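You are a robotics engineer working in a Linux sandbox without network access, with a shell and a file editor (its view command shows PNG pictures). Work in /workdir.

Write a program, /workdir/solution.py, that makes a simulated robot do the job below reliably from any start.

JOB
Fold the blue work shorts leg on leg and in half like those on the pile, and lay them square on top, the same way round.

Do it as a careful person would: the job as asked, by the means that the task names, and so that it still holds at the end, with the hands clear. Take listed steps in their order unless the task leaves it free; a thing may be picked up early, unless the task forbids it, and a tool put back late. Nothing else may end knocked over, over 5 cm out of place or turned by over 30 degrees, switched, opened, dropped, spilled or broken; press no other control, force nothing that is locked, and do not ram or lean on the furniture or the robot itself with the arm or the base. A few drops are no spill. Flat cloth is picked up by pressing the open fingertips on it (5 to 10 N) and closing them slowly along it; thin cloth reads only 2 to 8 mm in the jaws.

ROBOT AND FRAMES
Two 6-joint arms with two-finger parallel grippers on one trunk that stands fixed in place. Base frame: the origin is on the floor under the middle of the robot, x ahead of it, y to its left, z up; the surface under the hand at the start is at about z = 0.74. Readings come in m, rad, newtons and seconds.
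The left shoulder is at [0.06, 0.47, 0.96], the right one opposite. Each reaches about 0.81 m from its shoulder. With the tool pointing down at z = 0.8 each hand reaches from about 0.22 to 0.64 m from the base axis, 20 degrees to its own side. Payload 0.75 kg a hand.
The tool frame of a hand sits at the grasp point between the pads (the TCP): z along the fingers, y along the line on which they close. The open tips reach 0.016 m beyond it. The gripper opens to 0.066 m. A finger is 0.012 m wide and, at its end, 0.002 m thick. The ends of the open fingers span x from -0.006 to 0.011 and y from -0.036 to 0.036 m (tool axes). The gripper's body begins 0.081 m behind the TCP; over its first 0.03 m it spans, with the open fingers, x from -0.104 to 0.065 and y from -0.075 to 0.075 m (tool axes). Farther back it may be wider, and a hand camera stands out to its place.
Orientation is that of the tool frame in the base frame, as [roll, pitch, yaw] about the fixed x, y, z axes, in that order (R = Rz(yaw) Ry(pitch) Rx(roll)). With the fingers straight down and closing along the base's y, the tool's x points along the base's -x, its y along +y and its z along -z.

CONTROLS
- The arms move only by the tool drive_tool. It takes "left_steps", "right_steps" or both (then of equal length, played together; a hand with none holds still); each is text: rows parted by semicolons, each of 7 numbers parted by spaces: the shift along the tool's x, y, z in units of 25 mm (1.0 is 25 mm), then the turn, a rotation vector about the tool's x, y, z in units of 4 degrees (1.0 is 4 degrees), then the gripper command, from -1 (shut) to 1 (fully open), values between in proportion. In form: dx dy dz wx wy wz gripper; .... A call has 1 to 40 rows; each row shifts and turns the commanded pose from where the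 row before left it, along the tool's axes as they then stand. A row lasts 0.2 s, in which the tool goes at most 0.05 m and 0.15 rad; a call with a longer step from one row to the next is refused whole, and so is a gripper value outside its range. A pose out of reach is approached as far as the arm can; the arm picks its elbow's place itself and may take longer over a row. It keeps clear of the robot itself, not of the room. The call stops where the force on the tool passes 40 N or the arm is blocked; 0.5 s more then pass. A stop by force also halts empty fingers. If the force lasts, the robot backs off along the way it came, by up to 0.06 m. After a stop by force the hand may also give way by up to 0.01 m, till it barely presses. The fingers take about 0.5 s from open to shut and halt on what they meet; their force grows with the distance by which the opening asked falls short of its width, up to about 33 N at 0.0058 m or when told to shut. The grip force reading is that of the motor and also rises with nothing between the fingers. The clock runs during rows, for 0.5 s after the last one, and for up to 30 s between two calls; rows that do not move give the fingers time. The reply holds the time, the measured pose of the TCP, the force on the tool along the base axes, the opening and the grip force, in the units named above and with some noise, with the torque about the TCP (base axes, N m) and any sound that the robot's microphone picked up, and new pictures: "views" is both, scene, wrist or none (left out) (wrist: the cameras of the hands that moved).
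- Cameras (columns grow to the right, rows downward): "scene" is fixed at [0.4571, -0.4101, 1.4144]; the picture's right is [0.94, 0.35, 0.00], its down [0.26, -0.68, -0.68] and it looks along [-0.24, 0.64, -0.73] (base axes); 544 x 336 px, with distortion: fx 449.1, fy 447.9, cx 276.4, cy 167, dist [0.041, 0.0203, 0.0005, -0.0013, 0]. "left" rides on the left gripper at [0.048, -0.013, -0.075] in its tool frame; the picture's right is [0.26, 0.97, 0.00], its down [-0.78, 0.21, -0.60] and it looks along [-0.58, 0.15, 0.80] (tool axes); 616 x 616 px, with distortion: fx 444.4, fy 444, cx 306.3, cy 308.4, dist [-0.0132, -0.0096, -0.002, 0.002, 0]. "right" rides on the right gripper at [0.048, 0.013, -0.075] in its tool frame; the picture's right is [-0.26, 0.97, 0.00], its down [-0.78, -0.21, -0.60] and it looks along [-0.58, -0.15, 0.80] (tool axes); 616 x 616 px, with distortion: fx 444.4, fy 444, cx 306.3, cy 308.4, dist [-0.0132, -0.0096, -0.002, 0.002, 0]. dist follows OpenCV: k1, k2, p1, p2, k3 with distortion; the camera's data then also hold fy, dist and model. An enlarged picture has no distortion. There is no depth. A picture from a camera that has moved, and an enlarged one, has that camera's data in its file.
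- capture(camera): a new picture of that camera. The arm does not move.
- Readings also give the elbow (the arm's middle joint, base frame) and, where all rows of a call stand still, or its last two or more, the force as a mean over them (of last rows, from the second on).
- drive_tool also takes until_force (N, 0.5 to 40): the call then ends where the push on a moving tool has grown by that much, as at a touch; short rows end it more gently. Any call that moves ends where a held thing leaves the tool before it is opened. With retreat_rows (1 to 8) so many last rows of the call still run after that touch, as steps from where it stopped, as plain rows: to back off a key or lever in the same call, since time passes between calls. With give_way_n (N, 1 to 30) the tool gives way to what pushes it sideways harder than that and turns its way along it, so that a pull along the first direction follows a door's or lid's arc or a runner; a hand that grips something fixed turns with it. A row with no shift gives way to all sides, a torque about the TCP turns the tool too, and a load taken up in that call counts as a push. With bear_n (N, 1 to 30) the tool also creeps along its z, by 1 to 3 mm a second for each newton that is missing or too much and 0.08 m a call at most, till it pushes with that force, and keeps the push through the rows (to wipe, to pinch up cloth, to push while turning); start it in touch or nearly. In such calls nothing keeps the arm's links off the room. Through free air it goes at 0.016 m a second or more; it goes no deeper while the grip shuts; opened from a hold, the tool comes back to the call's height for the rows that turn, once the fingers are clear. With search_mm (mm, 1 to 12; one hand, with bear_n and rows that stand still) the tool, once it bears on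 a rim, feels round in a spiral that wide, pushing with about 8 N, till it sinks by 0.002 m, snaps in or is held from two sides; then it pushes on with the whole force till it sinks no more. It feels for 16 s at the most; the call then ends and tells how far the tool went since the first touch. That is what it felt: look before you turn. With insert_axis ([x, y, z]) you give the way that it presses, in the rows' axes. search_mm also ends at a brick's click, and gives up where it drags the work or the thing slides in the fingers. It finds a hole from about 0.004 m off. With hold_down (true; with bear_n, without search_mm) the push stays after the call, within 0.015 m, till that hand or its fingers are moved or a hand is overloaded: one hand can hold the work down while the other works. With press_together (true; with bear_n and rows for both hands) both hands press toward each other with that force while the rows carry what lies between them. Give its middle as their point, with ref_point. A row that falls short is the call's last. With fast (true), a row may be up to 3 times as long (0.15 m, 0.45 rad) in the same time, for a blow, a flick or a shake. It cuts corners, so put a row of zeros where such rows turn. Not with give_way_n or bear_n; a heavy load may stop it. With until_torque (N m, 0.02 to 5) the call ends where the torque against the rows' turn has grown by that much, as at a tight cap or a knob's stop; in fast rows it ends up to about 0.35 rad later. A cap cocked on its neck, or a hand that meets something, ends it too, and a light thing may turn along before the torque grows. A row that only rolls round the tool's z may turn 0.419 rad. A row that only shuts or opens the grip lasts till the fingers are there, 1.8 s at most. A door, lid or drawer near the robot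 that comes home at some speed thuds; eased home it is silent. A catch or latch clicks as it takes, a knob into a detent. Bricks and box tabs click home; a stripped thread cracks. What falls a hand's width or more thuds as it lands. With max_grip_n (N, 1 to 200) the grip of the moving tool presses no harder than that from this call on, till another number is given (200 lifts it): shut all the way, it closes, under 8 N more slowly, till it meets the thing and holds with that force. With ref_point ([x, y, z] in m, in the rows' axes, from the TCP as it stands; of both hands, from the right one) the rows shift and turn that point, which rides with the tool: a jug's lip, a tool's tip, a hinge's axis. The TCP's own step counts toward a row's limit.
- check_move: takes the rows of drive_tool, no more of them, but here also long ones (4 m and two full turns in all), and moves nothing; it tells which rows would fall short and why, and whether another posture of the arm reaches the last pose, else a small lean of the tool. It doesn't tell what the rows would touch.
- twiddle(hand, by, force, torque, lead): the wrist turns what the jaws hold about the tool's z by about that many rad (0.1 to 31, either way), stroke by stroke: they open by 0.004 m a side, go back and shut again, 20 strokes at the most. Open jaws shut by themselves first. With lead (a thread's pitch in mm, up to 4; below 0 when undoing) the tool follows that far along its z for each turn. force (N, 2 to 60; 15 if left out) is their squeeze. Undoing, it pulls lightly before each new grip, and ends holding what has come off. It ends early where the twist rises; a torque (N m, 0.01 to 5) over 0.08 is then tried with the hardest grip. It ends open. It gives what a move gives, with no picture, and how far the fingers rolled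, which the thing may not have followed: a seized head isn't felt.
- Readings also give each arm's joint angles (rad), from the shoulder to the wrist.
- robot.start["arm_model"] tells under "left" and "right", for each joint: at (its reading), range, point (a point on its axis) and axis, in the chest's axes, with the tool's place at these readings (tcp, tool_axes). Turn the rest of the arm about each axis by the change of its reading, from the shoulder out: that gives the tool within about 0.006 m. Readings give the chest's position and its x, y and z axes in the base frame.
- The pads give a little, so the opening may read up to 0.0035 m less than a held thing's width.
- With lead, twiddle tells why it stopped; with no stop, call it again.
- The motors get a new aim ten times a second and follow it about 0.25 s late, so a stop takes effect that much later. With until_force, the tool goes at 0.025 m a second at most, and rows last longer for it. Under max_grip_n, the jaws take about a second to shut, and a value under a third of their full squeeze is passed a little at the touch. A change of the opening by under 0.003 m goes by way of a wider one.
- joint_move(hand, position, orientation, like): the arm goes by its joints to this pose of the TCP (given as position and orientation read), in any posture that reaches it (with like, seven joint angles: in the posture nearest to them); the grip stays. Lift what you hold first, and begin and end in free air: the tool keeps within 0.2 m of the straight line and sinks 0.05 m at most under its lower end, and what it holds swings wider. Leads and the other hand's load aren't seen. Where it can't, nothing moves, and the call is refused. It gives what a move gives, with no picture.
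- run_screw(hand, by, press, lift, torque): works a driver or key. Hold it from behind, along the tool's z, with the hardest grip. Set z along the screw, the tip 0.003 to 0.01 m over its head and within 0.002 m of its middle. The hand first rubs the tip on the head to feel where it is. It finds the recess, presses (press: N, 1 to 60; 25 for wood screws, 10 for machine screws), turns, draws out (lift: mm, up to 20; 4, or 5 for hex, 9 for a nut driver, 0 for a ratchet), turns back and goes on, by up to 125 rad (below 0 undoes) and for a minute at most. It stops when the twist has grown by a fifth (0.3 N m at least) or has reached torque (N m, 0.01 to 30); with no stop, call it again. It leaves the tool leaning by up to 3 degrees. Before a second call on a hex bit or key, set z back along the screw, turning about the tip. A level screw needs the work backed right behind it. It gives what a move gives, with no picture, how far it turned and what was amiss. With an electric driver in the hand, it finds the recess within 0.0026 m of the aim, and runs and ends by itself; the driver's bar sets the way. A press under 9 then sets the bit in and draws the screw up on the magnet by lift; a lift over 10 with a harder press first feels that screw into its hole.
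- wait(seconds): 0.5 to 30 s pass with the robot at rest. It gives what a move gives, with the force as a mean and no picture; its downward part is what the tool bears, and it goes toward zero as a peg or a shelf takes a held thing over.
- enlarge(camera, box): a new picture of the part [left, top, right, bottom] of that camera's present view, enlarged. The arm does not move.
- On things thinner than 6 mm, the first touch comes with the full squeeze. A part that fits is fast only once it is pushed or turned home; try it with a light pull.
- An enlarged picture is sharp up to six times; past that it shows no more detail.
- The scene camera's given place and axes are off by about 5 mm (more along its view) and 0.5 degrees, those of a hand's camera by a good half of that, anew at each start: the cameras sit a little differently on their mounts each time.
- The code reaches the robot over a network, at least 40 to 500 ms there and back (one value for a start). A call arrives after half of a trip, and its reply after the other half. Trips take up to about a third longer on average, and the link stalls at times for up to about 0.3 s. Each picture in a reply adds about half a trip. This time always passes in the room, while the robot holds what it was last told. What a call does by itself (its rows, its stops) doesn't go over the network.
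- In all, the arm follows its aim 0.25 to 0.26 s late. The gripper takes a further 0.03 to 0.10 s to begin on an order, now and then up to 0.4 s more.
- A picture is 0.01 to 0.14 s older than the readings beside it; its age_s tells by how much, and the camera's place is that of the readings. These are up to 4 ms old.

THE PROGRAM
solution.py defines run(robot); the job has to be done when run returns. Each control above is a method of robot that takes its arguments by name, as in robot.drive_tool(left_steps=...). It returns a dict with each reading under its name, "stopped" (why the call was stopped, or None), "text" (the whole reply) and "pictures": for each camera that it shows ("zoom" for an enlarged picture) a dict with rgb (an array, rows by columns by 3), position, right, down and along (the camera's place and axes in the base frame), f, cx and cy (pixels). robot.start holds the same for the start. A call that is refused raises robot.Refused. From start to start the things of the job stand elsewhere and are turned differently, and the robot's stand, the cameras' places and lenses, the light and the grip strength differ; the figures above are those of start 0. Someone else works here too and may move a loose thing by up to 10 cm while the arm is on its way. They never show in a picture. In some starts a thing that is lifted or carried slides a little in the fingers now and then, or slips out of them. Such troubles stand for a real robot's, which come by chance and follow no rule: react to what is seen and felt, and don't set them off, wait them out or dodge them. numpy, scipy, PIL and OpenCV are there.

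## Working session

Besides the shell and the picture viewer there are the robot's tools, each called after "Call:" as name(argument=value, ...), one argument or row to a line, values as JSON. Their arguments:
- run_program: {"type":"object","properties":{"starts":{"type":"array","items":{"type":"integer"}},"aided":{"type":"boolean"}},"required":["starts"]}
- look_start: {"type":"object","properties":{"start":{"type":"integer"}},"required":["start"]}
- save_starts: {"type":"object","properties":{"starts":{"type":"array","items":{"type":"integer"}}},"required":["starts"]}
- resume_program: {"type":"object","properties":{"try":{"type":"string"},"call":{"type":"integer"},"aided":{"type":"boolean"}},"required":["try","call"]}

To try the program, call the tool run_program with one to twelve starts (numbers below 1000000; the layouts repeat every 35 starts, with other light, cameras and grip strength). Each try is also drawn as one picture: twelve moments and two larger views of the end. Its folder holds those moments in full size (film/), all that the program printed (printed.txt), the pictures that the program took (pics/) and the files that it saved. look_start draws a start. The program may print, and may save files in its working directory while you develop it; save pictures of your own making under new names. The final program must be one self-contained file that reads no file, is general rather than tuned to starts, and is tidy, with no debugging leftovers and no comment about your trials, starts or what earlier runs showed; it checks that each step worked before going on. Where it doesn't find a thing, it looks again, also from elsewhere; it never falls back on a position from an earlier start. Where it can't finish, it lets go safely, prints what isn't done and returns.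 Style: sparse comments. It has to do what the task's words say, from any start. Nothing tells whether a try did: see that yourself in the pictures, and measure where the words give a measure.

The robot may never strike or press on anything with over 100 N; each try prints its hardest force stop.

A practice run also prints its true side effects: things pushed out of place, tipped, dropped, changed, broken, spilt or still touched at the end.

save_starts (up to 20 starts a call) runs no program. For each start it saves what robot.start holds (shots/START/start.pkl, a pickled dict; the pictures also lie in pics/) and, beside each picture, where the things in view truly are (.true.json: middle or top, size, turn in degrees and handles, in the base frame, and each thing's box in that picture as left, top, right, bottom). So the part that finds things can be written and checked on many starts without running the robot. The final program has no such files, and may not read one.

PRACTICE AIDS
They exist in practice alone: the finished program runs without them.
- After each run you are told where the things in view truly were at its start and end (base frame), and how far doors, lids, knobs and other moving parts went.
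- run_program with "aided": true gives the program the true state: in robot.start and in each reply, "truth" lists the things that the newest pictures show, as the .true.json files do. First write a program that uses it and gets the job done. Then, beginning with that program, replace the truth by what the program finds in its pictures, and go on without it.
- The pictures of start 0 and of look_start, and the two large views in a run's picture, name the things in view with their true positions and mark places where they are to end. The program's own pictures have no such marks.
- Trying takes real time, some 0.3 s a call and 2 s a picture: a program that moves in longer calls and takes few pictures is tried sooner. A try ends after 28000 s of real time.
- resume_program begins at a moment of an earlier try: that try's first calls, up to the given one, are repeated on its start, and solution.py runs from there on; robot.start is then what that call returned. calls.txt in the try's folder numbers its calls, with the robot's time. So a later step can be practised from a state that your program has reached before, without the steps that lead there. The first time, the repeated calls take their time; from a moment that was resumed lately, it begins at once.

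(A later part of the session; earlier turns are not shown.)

```bash
cd /workdir; cat dev/e12.py
```

```text
from itertools import product
D = np.radians
STARTS = [31, 20, 11, 26, 24, 12, 21, 17, 7, 19, 10, 3]
SEAM = -0.015
CREASE = -0.02
FOLDED = np.array([(0.24, SEAM), (-0.05, SEAM), (-0.075, -0.017), (-0.24, -0.032), *STRIP[3:12]])
BUNDLE = np.array([(CREASE, SEAM), (CREASE, -0.286), (0.03, -0.301), (0.2, -0.317), (0.2, -0.2), (0.24, -0.198), (0.24, SEAM)])
CENTRE = np.array([0.11, -0.145])
TRAIL = 0.22
W = lambda *pts: {h: [p[h] for p in pts] for h in HANDS}
def half_width(u): return np.interp(u, HALF[9:0:-1, 0], HALF[9:0:-1, 1])
def side_point(u, sign, bite):
    slope = (half_width(u + 0.02) - half_width(u - 0.02)) / 0.04
    n = np.array([-slope, sign]) / np.hypot(slope, 1); return np.array([u, sign * half_width(u)]) - bite * n, n
def sight(rig, hand, spot, height=0.4, yaw=None):
    """The pose from which the hand's camera sees this spot clear of its fingers."""
    out = heading(hand, spot); r = np.linalg.norm(spot - SHOULDER[hand][:2])
    for back in np.arange(min(0.06, r - 0.25), 0.6, 0.02):
        R = tool(out, np.arctan2(back, height) - 0.3)
        tip = np.r_[spot - back * unit(out), TABLE + height] + R @ [-0.048, 0, 0.091]
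        if rig.room(hand, tip, R) > 0.07: break
    return tip, R
def find_pile(rig, guess, outline, pose):
    views = []
    for k in range(4):
        rig.go({'right': [sight(rig, 'right', guess + [(-0.05, 0), (-0.05, 0), (0.0, -0.12), (0.0, 0.1)][k], 0.47)]}, openings={'right': 0.066}, rest=1, views='wrist')
        views += rig.views()
        plan = plan_view(views, rig.errors, PILE_TOP - 0.012) * (depth_in(outline, pose) < -0.02)
        pile, length = refine(views, rig.errors, PILE, search(plan, PILE, np.arange(-0.8, 0.81, 0.1)), z=PILE_TOP - 0.012)
        covered, bare, _ = agreement(plan, PILE, pile)
        T = [t for t in rig.last.get('truth') or [] if 'folded' in t['name']]
        say('PILE', pile, length, covered, bare, [(t['centre'], t['yaw'] + 90) for t in T][:1])
        if bare < 0.002 and covered > 0.03:
            if length > 0.7: return pile
            guess = pile[:2]
    raise GiveUp('the pile was not found')
def shift(rig, pose, end, V):
    way = within([0, 0, pose[2]], end[:2] - pose[:2])
    u = np.clip(0.1 * way[0] / max(-way[1], 0.01), -0.15, 0.13)
    g = {'right': Grip(rig, 'right', pose, *side_point(u, -1, 0.04), 0.054, 10), 'left': Grip(rig, 'left', pose, *side_point(V['ul'], 1, 0.024), 0.038, 10)}
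    rig.hover(g, (0.12, 0.025))
    for attempt in range(2):
        if rig.pinch(g, 0.02): break
        rig.hover(g, (0.025,))
    else: raise GiveUp('no grip')
    at = lambda t, z: {h: rig.lean(h, np.r_[place(pose + (end - pose) * t, g[h].uv), z if h == 'right' else 0.76], g[h].R) for h in HANDS}
    rig.go(W(at(0.1, 0.82), at(1.0, 0.82), at(1.0, 0.79)), step=0.025)
    rig.release(['right'])
    rig.go({'right': [rig.lean('right', (0.31, -0.06, 1.0), tool(1.4, -0.1))]}, openings={'right': 0.066}, rest=1, views='wrist')
    pose, n = refine(rig.views(), rig.errors, FLAT, end, keep=lambda uv: (uv[:, 1] > 0) & (uv[:, 0] < 0)); say('AFTER SHIFT', pose, n, place(pose, (-0.24, 0.317)))
    return pose, g['left']
def fold(rig, pose, held, V):
    end, a, extra = np.array(V['back'][0]), *V['back'][1:]
    g = {'right': Grip(rig, 'right', pose, (-0.21, 0.298), unit(np.pi + 0.12), 0.044, 9)}
    for attempt in range(2):
        rig.hover(g, (0.1, 0.025)[attempt:])
        if rig.pinch(g, 0.02): break
        rig.hover(g, (0.025,))
    else: raise GiveUp('no grip')
    g['left'] = held
    span = np.linalg.norm(g['left'].uv - g['right'].uv) + V['stretch']
    def at(frame, shape, tilt=None):
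        P = {}
        for h in HANDS:
            v, z = shape(g[h].uv[1]); P[h] = np.r_[place(frame, [g[h].uv[0], v]), TABLE + 0.012 + z]
        l, r = P['left'], P['right']
        for _ in range(8):
            gap = (span / np.linalg.norm(l - r) - 1) * (l - r) * [0.5, 0.5, 0]
            l += gap; r -= gap
            r[0] = max(r[0], 0.205); d = r - SHOULDER['right']; r[1] = min(r[1], -0.47 + np.sqrt(0.76 ** 2 - d[0] ** 2 - d[2] ** 2))
            while np.linalg.norm((l - SHOULDER['left'])[:2]) > 0.738: l[:2] += 0.002 * unit(frame[2] + np.pi / 2)
        return {'left': rig.lean('left', l, turn(UP * (frame[2] - pose[2])) @ held.R),
                'right': rig.lean('right', r, g['right'].R if tilt is None else tool(np.pi / 2 + frame[2], tilt))}
    hang = lambda a, e=0.0: lambda s: (a * np.arcsinh((s + e) / a) - e, np.hypot(a, s + e) - a)
    arc = lambda q: lambda s: (-q * s, s * np.interp(q, (0, 0.12, 0.2, 0.45, 0.72, 0.88, 1), (0.96, 0.84, 0.78, 0.58, 0.36, 0.19, 0.02)))
    rig.go(W(at(pose, hang(0.6)), at(pose, hang(0.15)), at(0.6 * pose + 0.4 * end, hang(a, extra)), at(end, hang(a, extra))), step=0.025, views='both')
    frame = end + [-0.01, -0.02, 0.17]
    rig.go(W(at(frame, hang(0.05, extra / 3)), at(frame, arc(0)), at(frame, arc(0.12)), at(frame, arc(0.2))), step=0.03, views='both')
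    views = [v for v in rig.views() if v.name == 'left']; lying = lambda uv: uv[:, 1] < -0.06
    frame, n = refine(views, rig.errors, STRIP, frame, keep=lying, gates=(0.05, 0.03, 0.015, 0.008)); say('TOP', frame, n, {h: rig.width(h) for h in HANDS})
    rig.go(W(at(frame, arc(0.45), 0.1), at(frame, arc(0.72), -0.35)), step=0.03, views='both')
    views += [v for v in rig.views() if v.name in HANDS]
    frame, n = refine(views, rig.errors, STRIP, frame, keep=lying, gates=(0.05, 0.03, 0.015, 0.008)); say('LATE', frame, n)
    rig.go(W(at(frame, arc(0.88), 0.1), at(frame, arc(1.0), 0.4)), step=0.025, views='both')
    say('PLACED', {h: (within(frame, rig.at(h)[0][:2]), g[h].uv, rig.width(h)) for h in HANDS}, np.linalg.norm(rig.at('left')[0] - rig.at('right')[0]) - span + V['stretch'])
    rig.release(HANDS)
    views = outlook(rig, 0.36, 0.2, 1.08, -0.7, -0.25, 0.02) + outlook(rig, 0.5, 0.15, 1.02, 0.0, -0.35, 0.05)
    strip, n = refine(views, rig.errors, FOLDED, frame); fit = agreement(plan_view(views, rig.errors), FOLDED, strip); say('STRIP', strip, n, fit * 1e4)
    KEEP['strip'] = strip
    if fit[2] > 0.004: raise GiveUp('bad strip')
    return strip
def side_edge(views, errors, pose, u, expected):
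    """Where the right-hand edge lies at u."""
    found = []
    for view in views:
        points, normals, _ = view.edge(errors, TABLE + 0.005)
        uv, out = within(pose, points), within([0, 0, pose[2]], normals)
        found += list(uv[(np.abs(uv[:, 0] - u) < 0.035) & (np.abs(uv[:, 1] - expected) < 0.06) & (out[:, 1] < -0.6), 1])
    say('EDGE', len(found), expected, np.round(np.percentile(found, [10, 50, 90]), 3) if found else None)
    return np.median(found) if len(found) > 4 else expected
TOW_AT = np.arange(0.085, 0.15, 0.015)
def lay_site(target, ends, gap):
    """Where to lay the bundle: beside the pile, in reach, and facing the way it will be drawn."""
    best = (np.inf, None); pile = place(target, PILE + [0.101, -0.173])
    for u, angle, aside, far in product(TOW_AT, np.arange(-0.5, 0.51, 0.05), (0, -0.15, 0.15), np.arange(0.3, 0.7, 0.015)):
        cost = abs(angle) + 1.5 * abs(aside) + far + 3 * abs(u - 0.125)
        if cost > best[0]: continue
        lead = bearing((u, -0.28) - CENTRE); axle = (u, -0.28) - TRAIL * unit(lead)
        a = place(target, axle) - far * unit(target[2] + lead + angle + aside)
        site = np.r_[a - place([0, 0, target[2] + angle], axle), target[2] + angle]
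        reach = [np.linalg.norm(place(site, ends['left'] + [du, 0]) - SHOULDER['left'][:2]) for du in (0, 0.255)]
        cost += 30 * (max(0, reach[0] - 0.68) + max(0, reach[1] - 0.735) + max(0, 0.27 - min(place(site, p)[0] for p in ends.values())))
        if cost < best[0] and offset(place(site, BUNDLE[1:4]), pile)[0].min() > gap and offset(pile, place(site, BUNDLE))[0].min() > gap: best = (cost, site)
    return best[1]
def halve(rig, strip, target, V):
    g = {h: Grip(rig, h, strip, (CREASE, v), (1.0, 0), 0.066, V['force'], 0.5, tilt=0.3) for h, v in zip(HANDS, (SEAM - 0.025, -0.258))}
    site = lay_site(target, {h: g[h].uv + [0.02, 0] for h in HANDS}, 0.02 if V['tow'] == 'Y' else 0.06); say('LAY AT', site, within(target, site[:2]), 'target', target)
    rig.hover(g, (0.12, 0.035), views='wrist'); rig.pinch(g, 0.065, views='both')
    def at(frame, u, z): return {h: rig.lean(h, np.r_[place(frame, g[h].uv + [u, 0.003 * s]), TABLE + z], turn(UP * (frame[2] - strip[2])) @ g[h].R) for h, s in zip(HANDS, (1, -1))}
    rig.go(W(at(strip, 0, 0.28)), step=0.025, views='both')
    rig.go(W(at(site, 0.275, 0.28), at(site, 0.275, 0.265)), step=0.025, rest=2, views='both')
    rig.go(W(at(site, 0.21, 0.195), at(site, 0.13, 0.125)), step=0.02, views='both')
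    rig.go(W(at(site, 0.04, 0.05), at(site, 0.02, 0.024)), step=0.02, views='both')
    rig.release(HANDS, 0.03)
    mid = place(site, (0.11, -0.16))
    views = outlook(rig, mid[0] - 0.08, 0.19, 1.06, -0.9, -0.2, mid[1] + 0.03) + outlook(rig, mid[0], 0.14, 1.04, 0.0, -0.35, mid[1] + 0.05)
    pose, n = refine(views, rig.errors, BUNDLE, site, z=TABLE + 0.012, keep=lambda uv: uv[:, 1] > -0.2); say('BUNDLE', pose, n, within(site, pose[:2]), agreement(plan_view(views, rig.errors), BUNDLE, pose) * 1e4)
    KEEP['bundle'] = pose
    return pose, views
def towed(pose, uv, path):
    """The angle into which the bundle trails as its point uv is drawn along the path."""
    axle = place(pose, uv + TRAIL * unit(bearing(CENTRE - uv)))
    for p in path: axle = p + TRAIL * unit(bearing(axle - p))
    return wrap(bearing(axle - p) - bearing(CENTRE - uv))
def tow_path(pose, uv, target):
    a, b = place(pose, uv), place(target, uv); t = np.linspace(0, 1, 41)[:, None]
    limit = min(0.09, 0.25 * np.linalg.norm(b - a))
    paths = [a + (b - a) * t + bow * np.sin(np.pi * t ** 1.3) * unit(target[2]) for bow in np.linspace(-limit, limit, 37)]
    return min(paths, key=lambda path: abs(towed(pose, uv, path) - target[2]))
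def stack(rig, pose, views, pile, V):
    rig.go({'left': [sight(rig, 'left', place(pose, (0.08, 0.03)))]})
    pile = find_pile(rig, pile[:2], BUNDLE, pose); target = np.r_[place(pile, (-0.101, 0.173)), pile[2]]; KEEP['target'] = target
    miss = lambda uv: abs(towed(pose, uv, np.linspace(place(pose, uv), place(target, uv), 41)) - target[2])
    u = min(TOW_AT, key=lambda u: miss(np.array([u, -0.28])) + 3 * abs(u - 0.125)); edge = side_edge(views, rig.errors, pose, u, -0.31); say('U', u)
    if V['tow'] == 'Y': g = Grip(rig, 'right', pose, (u, edge + 0.026), (1.0, 0), 0.066, V['force'], 0.5, near=pose[2] + np.pi / 2)
    else: g = Grip(rig, 'right', pose, (u, edge + 0.044), (0, -1.0), 0.06, 10, roll=D(8), grow=D(25))
    rig.hover({'right': g}, (0.13, 0.035), views='wrist'); rig.pinch({'right': g}, 0.02)
    at = lambda p, z, angle: rig.lean('right', np.r_[p, z], turn(UP * (angle - pose[2])) @ g.R)
    rig.go({'right': [at(place(pose, g.uv + [0, 0.03]), 0.8, pose[2])]}, step=0.02, views='wrist')
    now, uv = pose, g.uv; last = place(target, g.uv)
    for left in (0.2, 0.09, 0.0):
        path = tow_path(now, uv, target); rest = np.linalg.norm(path - path[-1], axis=1)
        way = path[rest >= left][1:]; way = way[::-4][::-1]; angle = towed(now, uv, path[rest >= left])
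        ahead = np.r_[way[-1] - place([0, 0, angle], uv), angle]
        say('TOW', way[0], way[-1], 'bow', np.round(np.abs(within([*path[0], bearing(path[-1] - path[0])], path)[:, 1]).max(), 3), 'expect', ahead, 'final', towed(now, uv, path) - target[2])
        rig.go({'right': [at(p, 0.822, angle) for p in way], 'left': [sight(rig, 'left', place(ahead, (0.1, 0.0)))]}, step=0.025, rest=1, views='both')
        if left:
            off_pile = lambda q: (q[:, 1] > -0.14) & (offset(place(ahead, q), place(pile, PILE))[0] > 0.02)
            seen, n = refine([v for v in rig.views() if v.name == 'left'], rig.errors, BUNDLE, ahead, z=TABLE + 0.014, keep=off_pile)
            held = rig.at('right')[0][:2]
            say('SEEN', seen, n, 'uv', within(seen, held), rig.width('right'))
            if n > 0.25: now, uv = seen, within(seen, held)
            else: now = ahead
            uv = np.array([np.clip(uv[0], g.uv[0] - 0.03, g.uv[0] + 0.03), np.clip(uv[1], g.uv[1] - 0.03, g.uv[1] + 0.01)])
            now = np.r_[held - place([0, 0, now[2]], uv), now[2]]
    if V['tow'] == 'Y':
        end = Grip(rig, 'right', target, uv + [0, -0.008], (1.0, 0), 0.066, 6, 0.5, level=PILE_TOP - 0.004, near=target[2] + np.pi / 2)
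        rig.go({'right': [end.pose(0.015, 1)]}, step=0.02); rig.spread({'right': end})
    else:
        rig.go({'right': [at(place(target, uv + [0, -0.01]), 0.79, target[2])]}, step=0.02)
        rig.release(['right'], back=0.035 * g.outward)
    rig.go({'left': [rig.lean('left', (0.35, 0.2, 1.05), tool(-0.7))]})
    for d in ((-0.07, 0.0), (0.03, 0.1), (0.03, -0.1)): final_look(rig, pile[:2] + d)
def final_look(rig, spot):
    rig.go({'right': [sight(rig, 'right', spot, 0.47)]}, openings={'right': 0.066}, rest=1, views='wrist')
def run(robot):
    rig = Rig(robot); t0 = time.time(); i = STARTS.index(which(robot))
    V = dict(stretch=(0.002, 0.01, 0.018)[i % 3], ul=(0.13, 0.165)[i // 3 % 2], back=(((0.44, 0.175, 0.12), 0.09, 0.11), ((0.43, 0.21, 0.15), 0.085, 0.15))[i // 6],
             force=(11, 15, 19, 23)[i % 4], tow='Y' if i not in (0, 4, 5, 9) else 'S'); say(V)
    try:
        pose = survey(rig)
        pile = find_pile(rig, np.array([0.41, -0.52]), FLAT, pose)
        pose, held = shift(rig, pose, np.array([0.525, min(-0.125, pose[1] - 0.01), 0.03]), V)
        strip = fold(rig, pose, held, V)
        bundle, views = halve(rig, strip, np.r_[place(pile, (-0.101, 0.173)), pile[2]], V)
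        stack(rig, bundle, views, pile, V)
    except GiveUp as e: print('QUIT', e)
    finally: print('real', round(time.time() - t0), 'sim', rig.last['time_s']); dump()
```

```bash
cd /workdir; cat dev/p1_geo.py dev/p3_rig.py
```

```text
import numpy as np
import cv2
from scipy.optimize import least_squares
from scipy.spatial.transform import Rotation as Rot

HANDS = ('left', 'right')
SHOULDER = {'left': np.array([0.06, 0.47, 0.96]), 'right': np.array([0.06, -0.47, 0.96])}
STIFFNESS = np.array([320, 320, 320, 130, 130, 130])
TIP = 0.016
TABLE = 0.74
PILE_TOP = 0.772
UP = np.array([0.0, 0.0, 1.0])

# Outlines: u runs from the hems to the waist, v to the left.
HALF = np.array([(0.24, 0.0), (0.24, 0.198), (0.197, 0.2), (0.15, 0.227), (0.1, 0.252), (0.05, 0.269), (0.0, 0.281),
                 (-0.052, 0.288), (-0.07, 0.301), (-0.24, 0.317), (-0.24, 0.032), (-0.075, 0.017), (-0.05, 0.0)])
FLAT = np.vstack([HALF, HALF[-2:0:-1] * [1, -1]])
STRIP = HALF[::-1] * [1, -1]
PILE = np.array([(0.136, -0.035), (0.141, 0.158), (-0.122, 0.164), (-0.132, 0.145), (-0.141, -0.1), (-0.13, -0.122),
                 (-0.09, -0.138), (0.05, -0.15), (0.066, -0.132), (0.066, -0.055), (0.098, -0.038)])


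class GiveUp(Exception):
    pass


def unit(angle):
    return np.array([np.cos(angle), np.sin(angle)])


def bearing(v):
    return np.arctan2(v[1], v[0])


def wrap(angle):
    return (angle + np.pi) % (2 * np.pi) - np.pi


def turn(rotvec):
    return cv2.Rodrigues(np.asarray(rotvec, float))[0]


def rotvec(R):
    return Rot.from_matrix(R).as_rotvec()


def place(pose, uv):
    """Points of a thing, given its pose (x, y, angle), on the table."""
    c, s = unit(pose[2])
    return np.asarray(uv) @ np.array([[c, s], [-s, c]]) + pose[:2]


def within(pose, xy):
    c, s = unit(pose[2])
    return (np.asarray(xy) - pose[:2]) @ np.array([[c, -s], [s, c]])


def swing(tilt, toward):
    return turn(np.array([np.sin(toward), -np.cos(toward), 0.0]) * tilt)


def tool(yaw, tilt=0.0, toward=None):
    """Fingers down, closing across yaw, then tipped so that they point toward that heading."""
    return swing(tilt, yaw if toward is None else toward) @ turn(UP * yaw) @ np.diag([-1.0, 1.0, -1.0])


def between(a, b, share):
    return a[0] + (b[0] - a[0]) * share, a[1] @ turn(rotvec(a[1].T @ b[1]) * share)


def strides(a, b, step, spin):
    """The number of rows from one pose to another."""
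    angle = np.linalg.norm(rotvec(a[1].T @ b[1]))
    return max(1, int(np.ceil(max((np.linalg.norm(b[0] - a[0]) + TIP * angle) / step, angle / spin))))


def heading(hand, p):
    return bearing(p[:2] - SHOULDER[hand][:2])


def arm(hand, tip, R):
    """The joints' axes, a point on each, and the angle left to the nearest joint limit."""
    upper, fore, crank = 0.3059, 0.3, 0.1974
    base, z = SHOULDER[hand], R[:, 2]
    wrist = tip - (0.2 + TIP) * z
    w = wrist - base
    r, d = np.hypot(w[0], w[1]), np.linalg.norm(w)
    out = np.array([w[0] / r, w[1] / r, 0.0])
    side = np.array([-out[1], out[0], 0.0])
    lift = np.arctan2(r, w[2]) - np.arccos(np.clip((upper ** 2 + d * d - fore ** 2) / (2 * upper * d), -1, 1))
    bend = np.pi - np.arccos(np.clip((upper ** 2 + fore ** 2 - d * d) / (2 * upper * fore), -1, 1))
    elbow = base + upper * (np.sin(lift) * out + np.cos(lift) * UP)
    along = np.sin(lift + bend) * out + np.cos(lift + bend) * UP
    under = np.cos(lift + bend) * out - np.sin(lift + bend) * UP
    pitch = np.cross(along, z)
    pitch /= np.linalg.norm(pitch) + 1e-9
    room = min(under @ z - 0.1, 1.2217 + crank - lift, 4 * (0.603 - d), 2.199 - np.arccos(np.clip(along @ z, -1, 1)), 2.9 - bend)
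    return np.array([UP, side, side, along, pitch, z]), np.array([base, base, elbow, wrist, wrist, wrist]), room


def levers(hand, tip, R):
    """How the tool turns and shifts for each joint's error."""
    axes, points, _ = arm(hand, tip, R)
    return axes, np.cross(axes, tip - points)


def pressed(hand, tip, R, force):
    """Where to aim so that the soft arm bears straight down at this pose."""
    shifts = levers(hand, tip, R)[1]
    give = shifts.T @ (shifts[:, 2] / STIFFNESS) * [0.7, 0.7, 1]
    return tip - min(force, 0.035 / give[2]) * give, R


def read_pose(reply, hand):
    R = Rot.from_euler('xyz', reply[hand + '_orientation']).as_matrix()
    return np.array(reply[hand + '_position']) + TIP * R[:, 2], R


class Rig:
    """Moves the fingertips to true poses, allowing for the errors that the pictures revealed."""

    def __init__(self, robot):
        self.robot = robot
        self.last = dict(robot.start)
        self.errors = {'scene': np.zeros(6), 'left': np.zeros(12), 'right': np.zeros(12)}
        self.sent = {h: read_pose(self.last, h) for h in HANDS}
        self.opening = {h: 0.066 if self.width(h) > 0.05 else 0.0 for h in HANDS}
        self.pictured = robot.start

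    def width(self, hand):
        return self.last[hand + '_width']

    def correct(self, hand, pose):
        axes, shifts = levers(hand, *pose)
        e = self.errors[hand][6:]
        return pose[0] + e @ shifts, turn(e @ axes) @ pose[1]

    def command(self, hand, pose):
        guess = pose
        for _ in range(2):
            p, R = self.correct(hand, guess)
            guess = guess[0] + pose[0] - p, turn(rotvec(pose[1] @ R.T @ guess[1]))
        return guess

    def at(self, hand):
        return self.correct(hand, read_pose(self.last, hand))

    def goal(self, hand):
        return self.correct(hand, self.sent[hand])

    def room(self, hand, tip, R):
        return arm(hand, *self.command(hand, (np.asarray(tip, float), R)))[2]

    def lean(self, hand, tip, R, toward=None, most=1.45, need=0.07):
        """The pose tipped as little as brings it within reach."""
        tip = np.asarray(tip, float)
        toward = heading(hand, tip) if toward is None else toward
        best = (-np.inf, R)
        for tilt in sorted(np.arange(-0.72, most, 0.03), key=abs):
            Q = swing(tilt, toward) @ R
            best = max(best, (self.room(hand, tip, Q), Q), key=lambda b: b[0])
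            if best[0] >= need:
                break
        if best[0] < 0.02: say('LOW ROOM', hand, tip, round(best[0], 3))  #DBG
        return tip, best[1]

    def views(self):
        return [View(name, self.pictured) for name in self.pictured['pictures']]

    def play(self, paths, openings=None, **options):
        """Sends commanded poses row by row; tells whether all of them ran."""
        rows = {h: [] for h in paths}
        for i in range(len(next(iter(paths.values())))):
            pairs = {h: (self.sent[h], path[i]) for h, path in paths.items()}
            count = max(strides(a, b, 0.049, 0.147) for a, b in pairs.values())
            for h, (a, b) in pairs.items():
                if openings and h in openings:
                    self.opening[h] = openings[h][i]
                for k in range(count):
                    (p0, R0), (p, R) = between(a, b, k / count), between(a, b, (k + 1) / count)
                    shift = R0.T @ (p - p0 - TIP * (R[:, 2] - R0[:, 2])) / 0.025
                    grip = np.clip(self.opening[h] / 0.033 - 1, -1, 1)
                    rows[h].append(' '.join(f'{v:.4f}' for v in (*shift, *np.degrees(rotvec(R0.T @ R)) / 4, grip)))
                self.sent[h] = b
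        count = len(next(iter(rows.values())))
        for first in range(0, count, 40):
            steps = {h + '_steps': '; '.join(rows[h][first:first + 40]) for h in paths}
            reply = self.robot.drive_tool(**steps, **{k: v for k, v in options.items() if k != 'views' or first + 40 >= count})
            self.last.update(reply)
            if reply.get('pictures'):
                self.pictured = reply
            note(self, reply, paths)  #DBG
            if reply['stopped'] or 'reach' in reply['text']:
                self.sent.update({h: read_pose(self.last, h) for h in paths})
                return False
        return True

    def go(self, ways, step=0.045, openings=None, rest=0, **options):
        """Takes each hand through its list of poses, both in step."""
        ways = {h: list(way) for h, way in ways.items()}
        for _ in range(3):
            paths, leg = {h: [] for h in ways}, []
            now = {h: self.goal(h) for h in ways}
            for k in range(max(map(len, ways.values()))):
                to = {h: way[min(k, len(way) - 1)] for h, way in ways.items()}
                count = max(strides(now[h], to[h], step, 0.13) for h in ways)
                leg += [k] * count
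                for h in ways:
                    poses = [self.lean(h, *between(now[h], to[h], (i + 1) / count), need=0.04) for i in range(count)]
                    paths[h] += [self.command(h, pose) for pose in poses]
                now = to
            if self.play({h: path + path[-1:] * rest for h, path in paths.items()},
                         {h: [w] * (len(leg) + rest) for h, w in (openings or {}).items()}, **options):
                return True
            if 'force' in str(self.last['stopped']):
                break
            reached = np.argmin(sum(np.linalg.norm([p - self.sent[h][0] for p, _ in paths[h]], axis=1) for h in ways))
            ways = {h: way[min(leg[reached] + 1, len(way) - 1):] for h, way in ways.items()}
        return False

    def rebase(self, hand):
        """Takes up the level gap between where the hand was sent and where it came to rest."""
        p, R = self.sent[hand]
        self.sent[hand] = (np.r_[read_pose(self.last, hand)[0][:2], p[2]], R)

    def hover(self, grips, heights, **options):
        self.go({h: [g.pose(z) for z in heights] for h, g in grips.items()}, openings={h: g.opening for h, g in grips.items()}, **options)

    def bearing_on(self, grip, share, force):
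        tip, R = pressed(grip.hand, *grip.pose(-0.002, share), force)
        return self.command(grip.hand, (tip - 0.005 * (share > 0) * (2 * grip.sweep - 1) * grip.outward, R))

    def pinch(self, grips, lift=0.035, **options):
        """From a hover: presses the fingertips on the cloth, closes them and lifts a little."""
        for h in grips:
            self.rebase(h)
        force = {h: g.force for h, g in grips.items()}
        for _ in range(3):
            begun = {h: np.clip(1 - self.width(h) / g.opening, 0, 1) * (self.width(h) < g.opening - 0.004) for h, g in grips.items()}
            if self.play({h: [self.bearing_on(g, begun[h], load * force[h]) for load in (0, 0, 0.5, 1, 1)] for h, g in grips.items()},
                         {h: [g.width(begun[h])] * 5 for h, g in grips.items()}):
                say('   pressed', {h: (((self.at(h)[0] - g.pose(0)[0]) * 1000).round().tolist(), self.last[h + '_force'][2]) for h, g in grips.items()})  #DBG
                for h, g in grips.items():
                    force[h] += np.clip(0.7 * (g.force - self.last[h + '_force'][2]), -5, min(5, 24 - g.force))
                count = int(np.ceil(max(map(self.width, grips)) / 0.008))
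                shares = {h: np.r_[np.linspace(begun[h], 1, count + 1), 1, 1] for h in grips}
                if self.play({h: [self.bearing_on(g, s, force[h]) for s in shares[h]] for h, g in grips.items()},
                             {h: [g.width(s) for s in shares[h]] for h, g in grips.items()}):
                    break
            force = {h: 0.75 * f for h, f in force.items()}
        say('   closed', {h: (((self.at(h)[0] - g.pose(0, 1)[0]) * 1000).round().tolist(), self.last[h + '_force'][2], self.width(h)) for h, g in grips.items()})  #DBG
        self.opening.update(dict.fromkeys(grips, 0.0))
        self.play({h: [self.bearing_on(g, 1, 0.3 * force[h])] + [self.command(h, g.pose(z, 1)) for z in np.arange(0.005, lift + 0.01, 0.015)]
                   for h, g in grips.items()}, **options)
        say('   lifted', {h: self.width(h) for h in grips})  #DBG
        return all(0.0012 < self.width(h) < 0.03 for h in grips)

    def spread(self, grips):
        """The reverse of a pinch: the opening fingertips smooth the pleat out."""
        shares = np.r_[1, 1, np.linspace(1, 0, 9), 0]
        self.play({h: [self.bearing_on(g, s, g.force) for s in shares] + [self.command(h, g.pose(z)) for z in (0.01, 0.03, 0.06)]
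                   for h, g in grips.items()}, {h: [g.width(s) for s in (*shares, 0, 0, 0)] for h, g in grips.items()})

    def release(self, hands, opening=0.03, rise=0.07, back=(0, 0, 0), **options):
        self.play({h: [self.sent[h]] * 2 for h in hands}, {h: [opening] * 2 for h in hands})
        self.go({h: [(self.goal(h)[0] + back, self.goal(h)[1]), (self.goal(h)[0] + back + UP * rise, self.goal(h)[1])] for h in hands}, step=0.03, **options)


class Grip:
    """A pinch at the point uv of the cloth; the finger on the side of normal covers the share sweep of the opening."""

    def __init__(self, rig, hand, frame, uv, normal, opening, force, sweep=1.0, level=TABLE, tilt=0.0, near=None, roll=0.0, grow=0.0):
        self.hand, self.opening, self.force, self.sweep, self.roll, self.grow = hand, opening, force, sweep, roll, grow
        self.uv = np.asarray(uv, float)
        self.tip = np.r_[place(frame, uv), level]
        outward = frame[2] + bearing(normal)
        near = heading(hand, self.tip) if near is None else near
        self.yaw = near + wrap(2 * (outward + np.pi / 2 - near)) / 2
        self.outward = np.r_[unit(outward), 0.0]
        best = (-np.inf, None)
        for lean in sorted(np.arange(-0.6, 0.87, 0.03), key=lambda t: abs(t - tilt)):
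            self.upright = tool(self.yaw, lean)
            ends = [pressed(hand, *self.pose(0), force + 5), self.pose(0.05, 1)]
            best = max(best, (min(0.07, *(rig.room(hand, *end) for end in ends)), self.upright), key=lambda b: b[0])
        self.room, self.upright = best
        self.R = self.pose(0, 1)[1]
        say('GRIP', hand, self.tip, round(self.room, 3), 'yaw', round(np.degrees(self.yaw)), 'tilt', round(np.degrees(np.arccos(-self.upright[2, 2]))), 'force', force)  #DBG

    def width(self, share):
        return (1 - share) * self.opening

    def pose(self, height, share=0.0):
        width = self.width(share)
        Q = swing(self.roll + self.grow * share, bearing(-self.outward))
        R = Q @ self.upright
        lowest = R[:, 0] * (0.0025 - 0.0085 * np.clip(4 * R[2, 0], -1, 1))
        return self.tip + self.outward * self.sweep * width - Q @ self.outward * width / 2 - lowest + UP * height, R
```

```bash
cd /workdir; cat dev/p2_see.py dev/p4_survey.py dev/dbg.py
```

```text
class View:
    """A picture, split into cloth and table, with the rays to the cloth's edge."""

    def __init__(self, name, reply):
        pic = reply['pictures'][name]
        self.name = name
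        self.origin = np.array(pic['position'], float)
        self.axes = np.array([pic['right'], pic['down'], pic['along']], float).T
        self.K = np.array([[pic['f'], 0, pic['cx']], [0, pic.get('fy', pic['f']), pic['cy']], [0, 0, 1]])
        self.dist = np.array(pic.get('dist', np.zeros(5)), float)
        if name in HANDS:
            self.tip, self.R = read_pose(reply, name)
            self.levers = levers(name, self.tip, self.R)
        self.rgb = cv2.GaussianBlur(pic['rgb'].astype('f4'), (0, 0), 1.0) + 4
        red, blue = self.rgb[..., 0], self.rgb[..., 2]
        hue = np.log(blue / red)
        box = np.ones((3, 3), 'u1')
        cloth, table = [cv2.morphologyEx(m.astype('u1'), cv2.MORPH_OPEN, box, iterations=2) for m in
                        ((hue > 0.25) & (blue > 50), ((hue < -0.06) & (red > 100)) | ((hue < 0.08) & (red > 200)))]
        self.label = cloth.astype('f4') - table
        to_cloth, to_table = [cv2.distanceTransform(1 - m, cv2.DIST_L2, 3) for m in (cloth, table)]
        own = (to_cloth <= to_table).astype('u1')
        rows, cols = np.nonzero((own > cv2.erode(own, box)) & (to_cloth + to_table < 7))
        soft = cv2.GaussianBlur(own.astype('f4'), (0, 0), 2.0)
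        out = -np.stack([cv2.Sobel(soft, -1, 1, 0)[rows, cols], cv2.Sobel(soft, -1, 0, 1)[rows, cols]], 1)
        out /= np.linalg.norm(out, axis=1, keepdims=True) + 1e-9
        pixels = np.stack([cols, rows], 1) + 0.5 * out
        self.rays, self.next = self.cast(pixels), self.cast(pixels + out[:, ::-1] * [1, -1])

    def cast(self, pixels):
        if not len(pixels):
            return np.zeros((0, 3))
        flat = cv2.undistortPoints(np.asarray(pixels, float).reshape(-1, 1, 2), self.K, self.dist).reshape(-1, 2)
        return np.c_[flat, np.ones(len(flat))]

    def camera(self, errors):
        """errors[name]: the mount's turn and shift, then the joints' offsets."""
        e = errors[self.name]
        if self.name not in HANDS:
            return self.origin + self.axes @ e[3:6], turn(e[:3]) @ self.axes
        Q = turn(e[6:] @ self.levers[0])
        origin = self.tip + e[6:] @ self.levers[1] + Q @ (self.origin - self.tip + self.R @ e[3:6])
        return origin, Q @ turn(self.R @ e[:3]) @ self.axes

    def land(self, errors, rays, z):
        origin, axes = self.camera(errors)
        d = rays @ axes.T
        return origin[:2] + d[:, :2] * ((z - origin[2]) / np.minimum(d[:, 2], -1e-3))[:, None]

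    def edge(self, errors, z):
        """Edge points on the level z, their outward normals, and their rays."""
        points = self.land(errors, self.rays, z)
        along = self.land(errors, self.next, z) - points
        normals = along[:, ::-1] * [1, -1] / (np.linalg.norm(along, axis=1, keepdims=True) + 1e-12)
        origin, _ = self.camera(errors)
        ok = np.linalg.norm(points - origin[:2], axis=1) < 2.2 * (origin[2] - z)
        _, first = np.unique(np.round(points[ok] / 0.006), axis=0, return_index=True)
        keep = np.flatnonzero(ok)[first]
        return points[keep], normals[keep], self.rays[keep]

    def sample(self, errors, image, xy, z):
        """The image's values at a grid of places; zero where it doesn't show them."""
        origin, axes = self.camera(errors)
        d = (np.concatenate([xy, np.full(xy.shape[:-1] + (1,), z)], -1) - origin) @ axes
        x, y = d[..., 0] / np.maximum(d[..., 2], 1e-3), d[..., 1] / np.maximum(d[..., 2], 1e-3)
        r2 = np.minimum(x * x + y * y, 1.3)
        k1, k2, p1, p2 = self.dist[:4]
        s = 1 + k1 * r2 + k2 * r2 * r2
        u = self.K[0, 2] + self.K[0, 0] * (x * s + 2 * p1 * x * y + p2 * (r2 + 2 * x * x))
        v = self.K[1, 2] + self.K[1, 1] * (y * s + p1 * (r2 + 2 * y * y) + 2 * p2 * x * y)
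        return cv2.remap(image, np.where(r2 < 1.3, u, -9).astype('f4'), v.astype('f4'), cv2.INTER_NEAREST)


CELL = 0.005
GRID = np.stack(np.meshgrid(np.arange(0.0, 1.0, CELL), np.arange(-1.0, 0.8, CELL), indexing='ij'), -1)


def offset(points, outline):
    """Distance of each point outside the outline, and the outward normal there."""
    step = np.roll(outline, -1, 0) - outline
    rel = points[:, None] - outline
    rel = rel - np.clip((rel * step).sum(2) / (step * step).sum(1), 0, 1)[..., None] * step
    normals = step[:, ::-1] * [1, -1] / np.linalg.norm(step, axis=1, keepdims=True)
    across = (rel * normals).sum(2)
    far = np.hypot(rel[..., 0], rel[..., 1])
    near, each = (far - 1e-4 * np.abs(across)).argmin(1), np.arange(len(points))
    return far[each, near] * np.sign(across[each, near]), normals[near]


def plan_view(views, errors, z=TABLE):
    """The table from above: 1 cloth, -1 bare, 0 unseen."""
    seen = np.array([v.sample(errors, v.label, GRID, z) for v in views])
    return seen.sum(0) / np.maximum(np.abs(seen).sum(0), 1)


def search(plan, outline, angles, allowed=None):
    """The pose at which the outline best covers cloth and is ringed by bare table."""
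    best = (-np.inf, None)
    n = int(np.linalg.norm(outline, axis=1).max() / CELL) + 8
    for angle in angles:
        inside = np.zeros((2 * n + 1, 2 * n + 1), 'u1')
        cv2.fillPoly(inside, [np.round(8 * (place([0, 0, angle], outline)[:, ::-1] / CELL + n)).astype('i4')], 1, shift=3)
        ring = cv2.dilate(inside, cv2.getStructuringElement(cv2.MORPH_ELLIPSE, (13, 13))) - inside
        score = cv2.filter2D(plan.astype('f4'), -1, inside.astype('f4') - ring, borderType=cv2.BORDER_CONSTANT)
        if allowed is not None:
            score[~allowed] = -np.inf
        i = np.unravel_index(score.argmax(), score.shape)
        if score[i] > best[0]:
            best = (score[i], np.array([*GRID[i], angle]))
    return best[1]


def matched(points, normals, outline, pose, gate):
    gap, out = offset(points, place(pose, outline))
    return (np.abs(gap) < gate) & ((normals * out).sum(1) > 0.6), gap, out


def calibrate(views, pose):
    """Fits the flat shorts' pose together with the errors of the cameras and the joints."""
    spread = {'scene': np.array([0.009] * 3 + [0.005, 0.005, 0.008])}
    spread.update({h: np.array([0.005] * 3 + [0.003] * 3 + [0.01, 0.01, 0.01, 0.035, 0.035, 0.05]) for h in HANDS})
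    scale = np.concatenate([[0.1] * 3, *spread.values()])
    start = np.concatenate([pose, np.zeros(len(scale) - 3)])

    def unpack(x):
        x = start + x * scale
        return x[:3], dict(zip(spread, np.split(x[3:], [6, 18])))

    x, z = np.zeros(len(scale)), TABLE + 0.003
    for gate in (0.06, 0.045, 0.03, 0.02, 0.012, 0.008, 0.006):
        pose, errors = unpack(x)
        pairs = []
        for view in views:
            points, normals, rays = view.edge(errors, z)
            ok, gap, out = matched(points, normals, FLAT, pose, gate)
            pairs.append((view, rays[ok], within(pose, points[ok] - gap[ok, None] * out[ok]), within([0, 0, pose[2]], out[ok])))

        def gaps(x):
            pose, errors = unpack(x)
            return np.concatenate([((within(pose, v.land(errors, rays, z)) - foot) * out).sum(1) for v, rays, foot, out in pairs])

        for _ in range(2):
            r = gaps(x)
            J = np.array([gaps(x + 1e-3 * e) - r for e in np.eye(len(x))]).T / 1e-3
            weight = 1 / (1 + (3 * r / gate) ** 2) / 0.006 ** 2
            x = x - np.linalg.solve(J.T @ (J * weight[:, None]) + np.eye(len(x)), J.T @ (weight * r) + x)
    return unpack(x)


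def refine(views, errors, outline, pose, z=TABLE + 0.003, keep=None, gates=(0.04, 0.025, 0.015, 0.008)):
    """Moves the outline onto the edges seen; also gives the length of edge that fits."""
    points, normals = [np.vstack(part) for part in zip(*[v.edge(errors, z)[:2] for v in views])]
    start = pose = np.array(pose, float)
    for gate in np.repeat(gates, 3):
        ok, gap, out = matched(points, normals, outline, pose, gate)
        if keep is not None:
            ok &= keep(within(pose, points))
        arms = points[ok] - pose[:2]
        J = np.c_[out[ok], arms[:, 0] * out[ok, 1] - arms[:, 1] * out[ok, 0]]
        weight = 1 / (1 + (3 * gap[ok] / gate) ** 2)
        prior = np.diag([0.02, 0.02, 0.001])
        pose = pose + np.linalg.solve(J.T @ (J * weight[:, None]) + prior, J.T @ (weight * gap[ok]) + prior @ (start - pose))
    return pose, 0.02 * len(np.unique(np.round(points[ok] / 0.02), axis=0))


def depth_in(outline, pose):
    """How far each cell of the plan lies inside the outline."""
    inside = np.zeros(GRID.shape[:2], 'u1')
    cv2.fillPoly(inside, [np.round(8 * (place(pose, outline) - GRID[0, 0])[:, ::-1] / CELL).astype('i4')], 1, shift=3)
    return CELL * (cv2.distanceTransform(inside, cv2.DIST_L2, 3) - cv2.distanceTransform(1 - inside, cv2.DIST_L2, 3))


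def agreement(plan, outline, pose, slack=0.015):
    """Areas: cloth seen inside the outline, table seen inside it, cloth seen just outside it."""
    depth = depth_in(outline, pose)
    rim = (depth < -slack) & (depth > -slack - 0.02)
    return np.array([((plan > 0.5) & (depth > 0)).sum(), ((plan < -0.5) & (depth > slack)).sum(), ((plan > 0.5) & rim).sum()]) * CELL ** 2


OUTLOOKS = [(0.36, 0.2, 1.08, -0.7, -0.25), (0.5, 0.15, 1.02, 0.0, -0.35), (0.33, 0.3, 1.05, -1.4, 0.0), (0.3, 0.16, 0.92, -0.5, 0.3)]


def outlook(rig, x, y, z, yaw, tilt, middle=0.0):
    """Both hands look at the table from mirrored poses."""
    ways = {h: [rig.lean(h, (x, middle + s * y, z), tool(s * yaw, tilt))] for h, s in zip(HANDS, (1, -1))}
    rig.go(ways, openings=dict.fromkeys(HANDS, 0.066), rest=1, views='wrist')
    return rig.views()


def survey(rig):
    """Finds the flat shorts, and from them the errors of the arms and cameras."""
    views = rig.views()
    for attempt in range(3):
        for x, y, z, yaw, tilt in OUTLOOKS:
            views += outlook(rig, x, y, z + 0.03 * attempt, yaw, tilt)
        pose, errors = calibrate(views, search(plan_view(views, rig.errors), FLAT, np.arange(-0.6, 0.61, 0.1)))
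        covered, bare, _ = agreement(plan_view(views, errors), FLAT, pose)
        worst = max(agreement(plan_view([v], errors), FLAT, pose, 0.01)[1] for v in views if v.name in HANDS)
        say('SURVEY', pose, covered, bare, worst, np.degrees(errors['left'][6:]).round(1), np.degrees(errors['right'][6:]).round(1))  #DBG
        if covered > 0.18 and worst < 0.0015:
            rig.errors = errors
            return pose
        views = []
    raise GiveUp('the flat shorts were not found')


import pickle, time
np.set_printoptions(precision=3, suppress=True, linewidth=170)
LOG = open('log.txt', 'w'); CALLS = []; KEEP = {}
def say(*a): print(*a, file=LOG, flush=True)
def note(rig, reply, paths):
    import inspect
    tag = next(f.function for f in inspect.stack(0)[2:] if f.function not in ('go', 'hover', 'play', '<dictcomp>'))
    CALLS.append((tag, {k: v for k, v in reply.items() if k != 'pictures'}))
    for l in reply['text'].split('\n'):
        if any(w in l for w in ('reach', 'stop', 'sound', 'left the')): say('   !!', l[:150])
    for h in paths:
        p, R = rig.at(h)
        say(f"#{len(CALLS)} [{reply['time_s']:.1f}] {tag} {h[0]} p={p} e={((p - rig.goal(h)[0]) * 1000).round()} tilt={np.degrees(np.arccos(-R[2, 2])):.0f} F={reply[h + '_force']} w={reply[h + '_width']}")
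    if reply.get('pictures'):
        KEEP.setdefault('pics', []).append((len(CALLS), tag, {**{k: v for k, v in reply.items() if k != 'pictures'}, 'pictures': {n: {**p, 'rgb': cv2.imencode('.jpg', p['rgb'], [1, 96])[1]} for n, p in reply['pictures'].items()}}))
    KEEP['errors'] = rig.errors
def dump():
    pickle.dump((CALLS, KEEP), open('log.pkl', 'wb'))
```

```bash
cd /workdir; sh dev/mk.sh dev/e12.py; cat dev/mos.py dev/raw.py dev/st.py dev/mk.sh
```

```text
"""python3 dev/mos.py RUN [last N picture calls] [starts...]: calibrated top-down mosaics -> pics/m.png"""
import sys, glob, pickle, importlib.util, numpy as np, cv2, os
sys.path.insert(0, '/workdir/dev')
from mont import mont
def module(d):
    cwd = os.getcwd(); os.makedirs('/tmp/fk', exist_ok=True); os.chdir('/tmp/fk')
    spec = importlib.util.spec_from_file_location('s', d); S = importlib.util.module_from_spec(spec); spec.loader.exec_module(S); os.chdir(cwd); return S
def pics(d):
    CALLS, KEEP = pickle.load(open(d + '/log.pkl', 'rb'))
    for n, tag, r in KEEP['pics']:
        for p in r['pictures'].values(): p['rgb'] = cv2.imdecode(p['rgb'], 1)
    return CALLS, KEEP
def mosaic(S, replies, errors, box=(0.12, 0.8, -0.3, 0.4), res=0.0015, z=0.746, names=('left', 'right'), grid=True):
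    xs = np.arange(box[1], box[0], -res); ys = np.arange(box[3], box[2], -res); G = np.stack(np.meshgrid(xs, ys, indexing='ij'), -1)
    best = np.full(G.shape[:2], -9.0); out = np.zeros(G.shape[:2] + (3,), 'u1')
    for r in replies:
        for n in r['pictures']:
            if n not in names: continue
            v = S.View(n, r); rgb = r['pictures'][n]['rgb']; im = v.sample(errors, rgb, G, z); o, _ = v.camera(errors)
            score = -np.linalg.norm(G - o[:2], axis=-1) / (o[2] - z) - 5 * (cv2.dilate((im.max(-1) < 60).astype('u1'), np.ones((9, 9), 'u1')))
            score[im.max(-1) == 0] = -9
            m = score > best; out[m] = im[m][:, ::-1]; best[m] = score[m]
    if grid:
        for x in np.arange(np.ceil(box[0] * 10) / 10, box[1], 0.1):
            r = int(round((box[1] - x) / res)); out[r:r + 1, ::6] = (0, 255, 0); cv2.putText(out, f'{x:.1f}', (0, r), 0, 0.4, (0, 255, 0))
        for y in np.arange(np.ceil(box[2] * 10) / 10, box[3], 0.1):
            r = int(round((box[3] - y) / res)); out[::6, r:r + 1] = (0, 255, 0); cv2.putText(out, f'{y:.1f}', (r, out.shape[0] - 3), 0, 0.4, (0, 255, 0))
    return out
if __name__ == '__main__':
    run, sel = sys.argv[1], sys.argv[2]; ims = []
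    ds = [f'/workdir/runs/{run}_start{s}' for s in sys.argv[3:]] or sorted(glob.glob(f'/workdir/runs/{run}_start*'))
    S = module('/workdir/solution.py')
    box = eval(os.environ.get('BOX', '(0.12, 0.8, -0.3, 0.4)'))
    for d in ds:
        if not os.path.exists(d + '/log.pkl'): continue
        C, K = pics(d); rs = [r for _, _, r in eval("K['pics']" + sel)]
        im = mosaic(S, rs, K['errors'], box, z=float(os.environ.get('Z', 0.746)), res=float(os.environ.get('RES', 0.0015))); cv2.putText(im, d.split('start')[-1], (30, 20), 0, 0.7, (0, 255, 255), 2); ims.append(im)
    mont(ims, '/workdir/pics/m.png', int(os.environ.get('COLS', 4)), ims[0].shape[1])
"""python3 dev/raw.py RUN START SEL names cols width"""
import sys; sys.path.insert(0, '/workdir/dev')
from mos import *
run, starts, sel, names = sys.argv[1:5]; ims = []
for s in starts.split(','):
    C, K = pics(f'/workdir/runs/{run}_start{s}'); print(s, [(i, n, t) for i, (n, t, _) in enumerate(K['pics'])])
    for n, tag, r in eval("K['pics']" + sel):
        for nm in names.split(','):
            if nm in r['pictures']:
                im = r['pictures'][nm]['rgb'][:, :, ::-1].copy(); cv2.putText(im, f'{s} #{n} {tag} {nm}', (5, 20), 0, 0.7, (0, 255, 255), 2); ims.append(im)
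mont(ims, '/workdir/pics/m.png', int(sys.argv[5]), int(sys.argv[6]))
import sys; sys.path.insert(0,'/workdir/dev')
from mos import *
S=module('/workdir/solution.py'); run=sys.argv[1]; cols=[]
for s in sys.argv[2:]:
    C,K=pics(f'/workdir/runs/{run}_start{s}'); P=K['pics']; E=K['errors']; tags=[t for _,t,_ in P]
    groups=[]
    for i,t in enumerate(tags):
        if t in('outlook','look_pile'):
            if groups and groups[-1][-1]==i-1 and tags[i-1]==t: groups[-1].append(i)
            else: groups.append([i])
    ims=[]
    for g,box,z in zip(groups[2:],[(0.15,0.8,-0.5,0.25),(0.15,0.8,-0.4,0.35),(0.15,0.8,-0.45,0.3),(0.1,0.75,-0.8,-0.05)],[0.743,0.746,0.752,0.78]):
        im=mosaic(S,[P[i][2] for i in g],E,box,res=0.0016,z=z); cv2.putText(im,s,(30,20),0,0.7,(0,255,255),2); ims.append(im)
    cols+=ims+[np.zeros_like(ims[0])]*(4-len(ims))
mont(cols,'/workdir/pics/m.png',4,470)
cd /workdir; cat dev/p1_geo.py dev/dbg.py dev/ids.py dev/p2_see.py dev/p3_rig.py dev/p4_survey.py "$@" > solution.py
```

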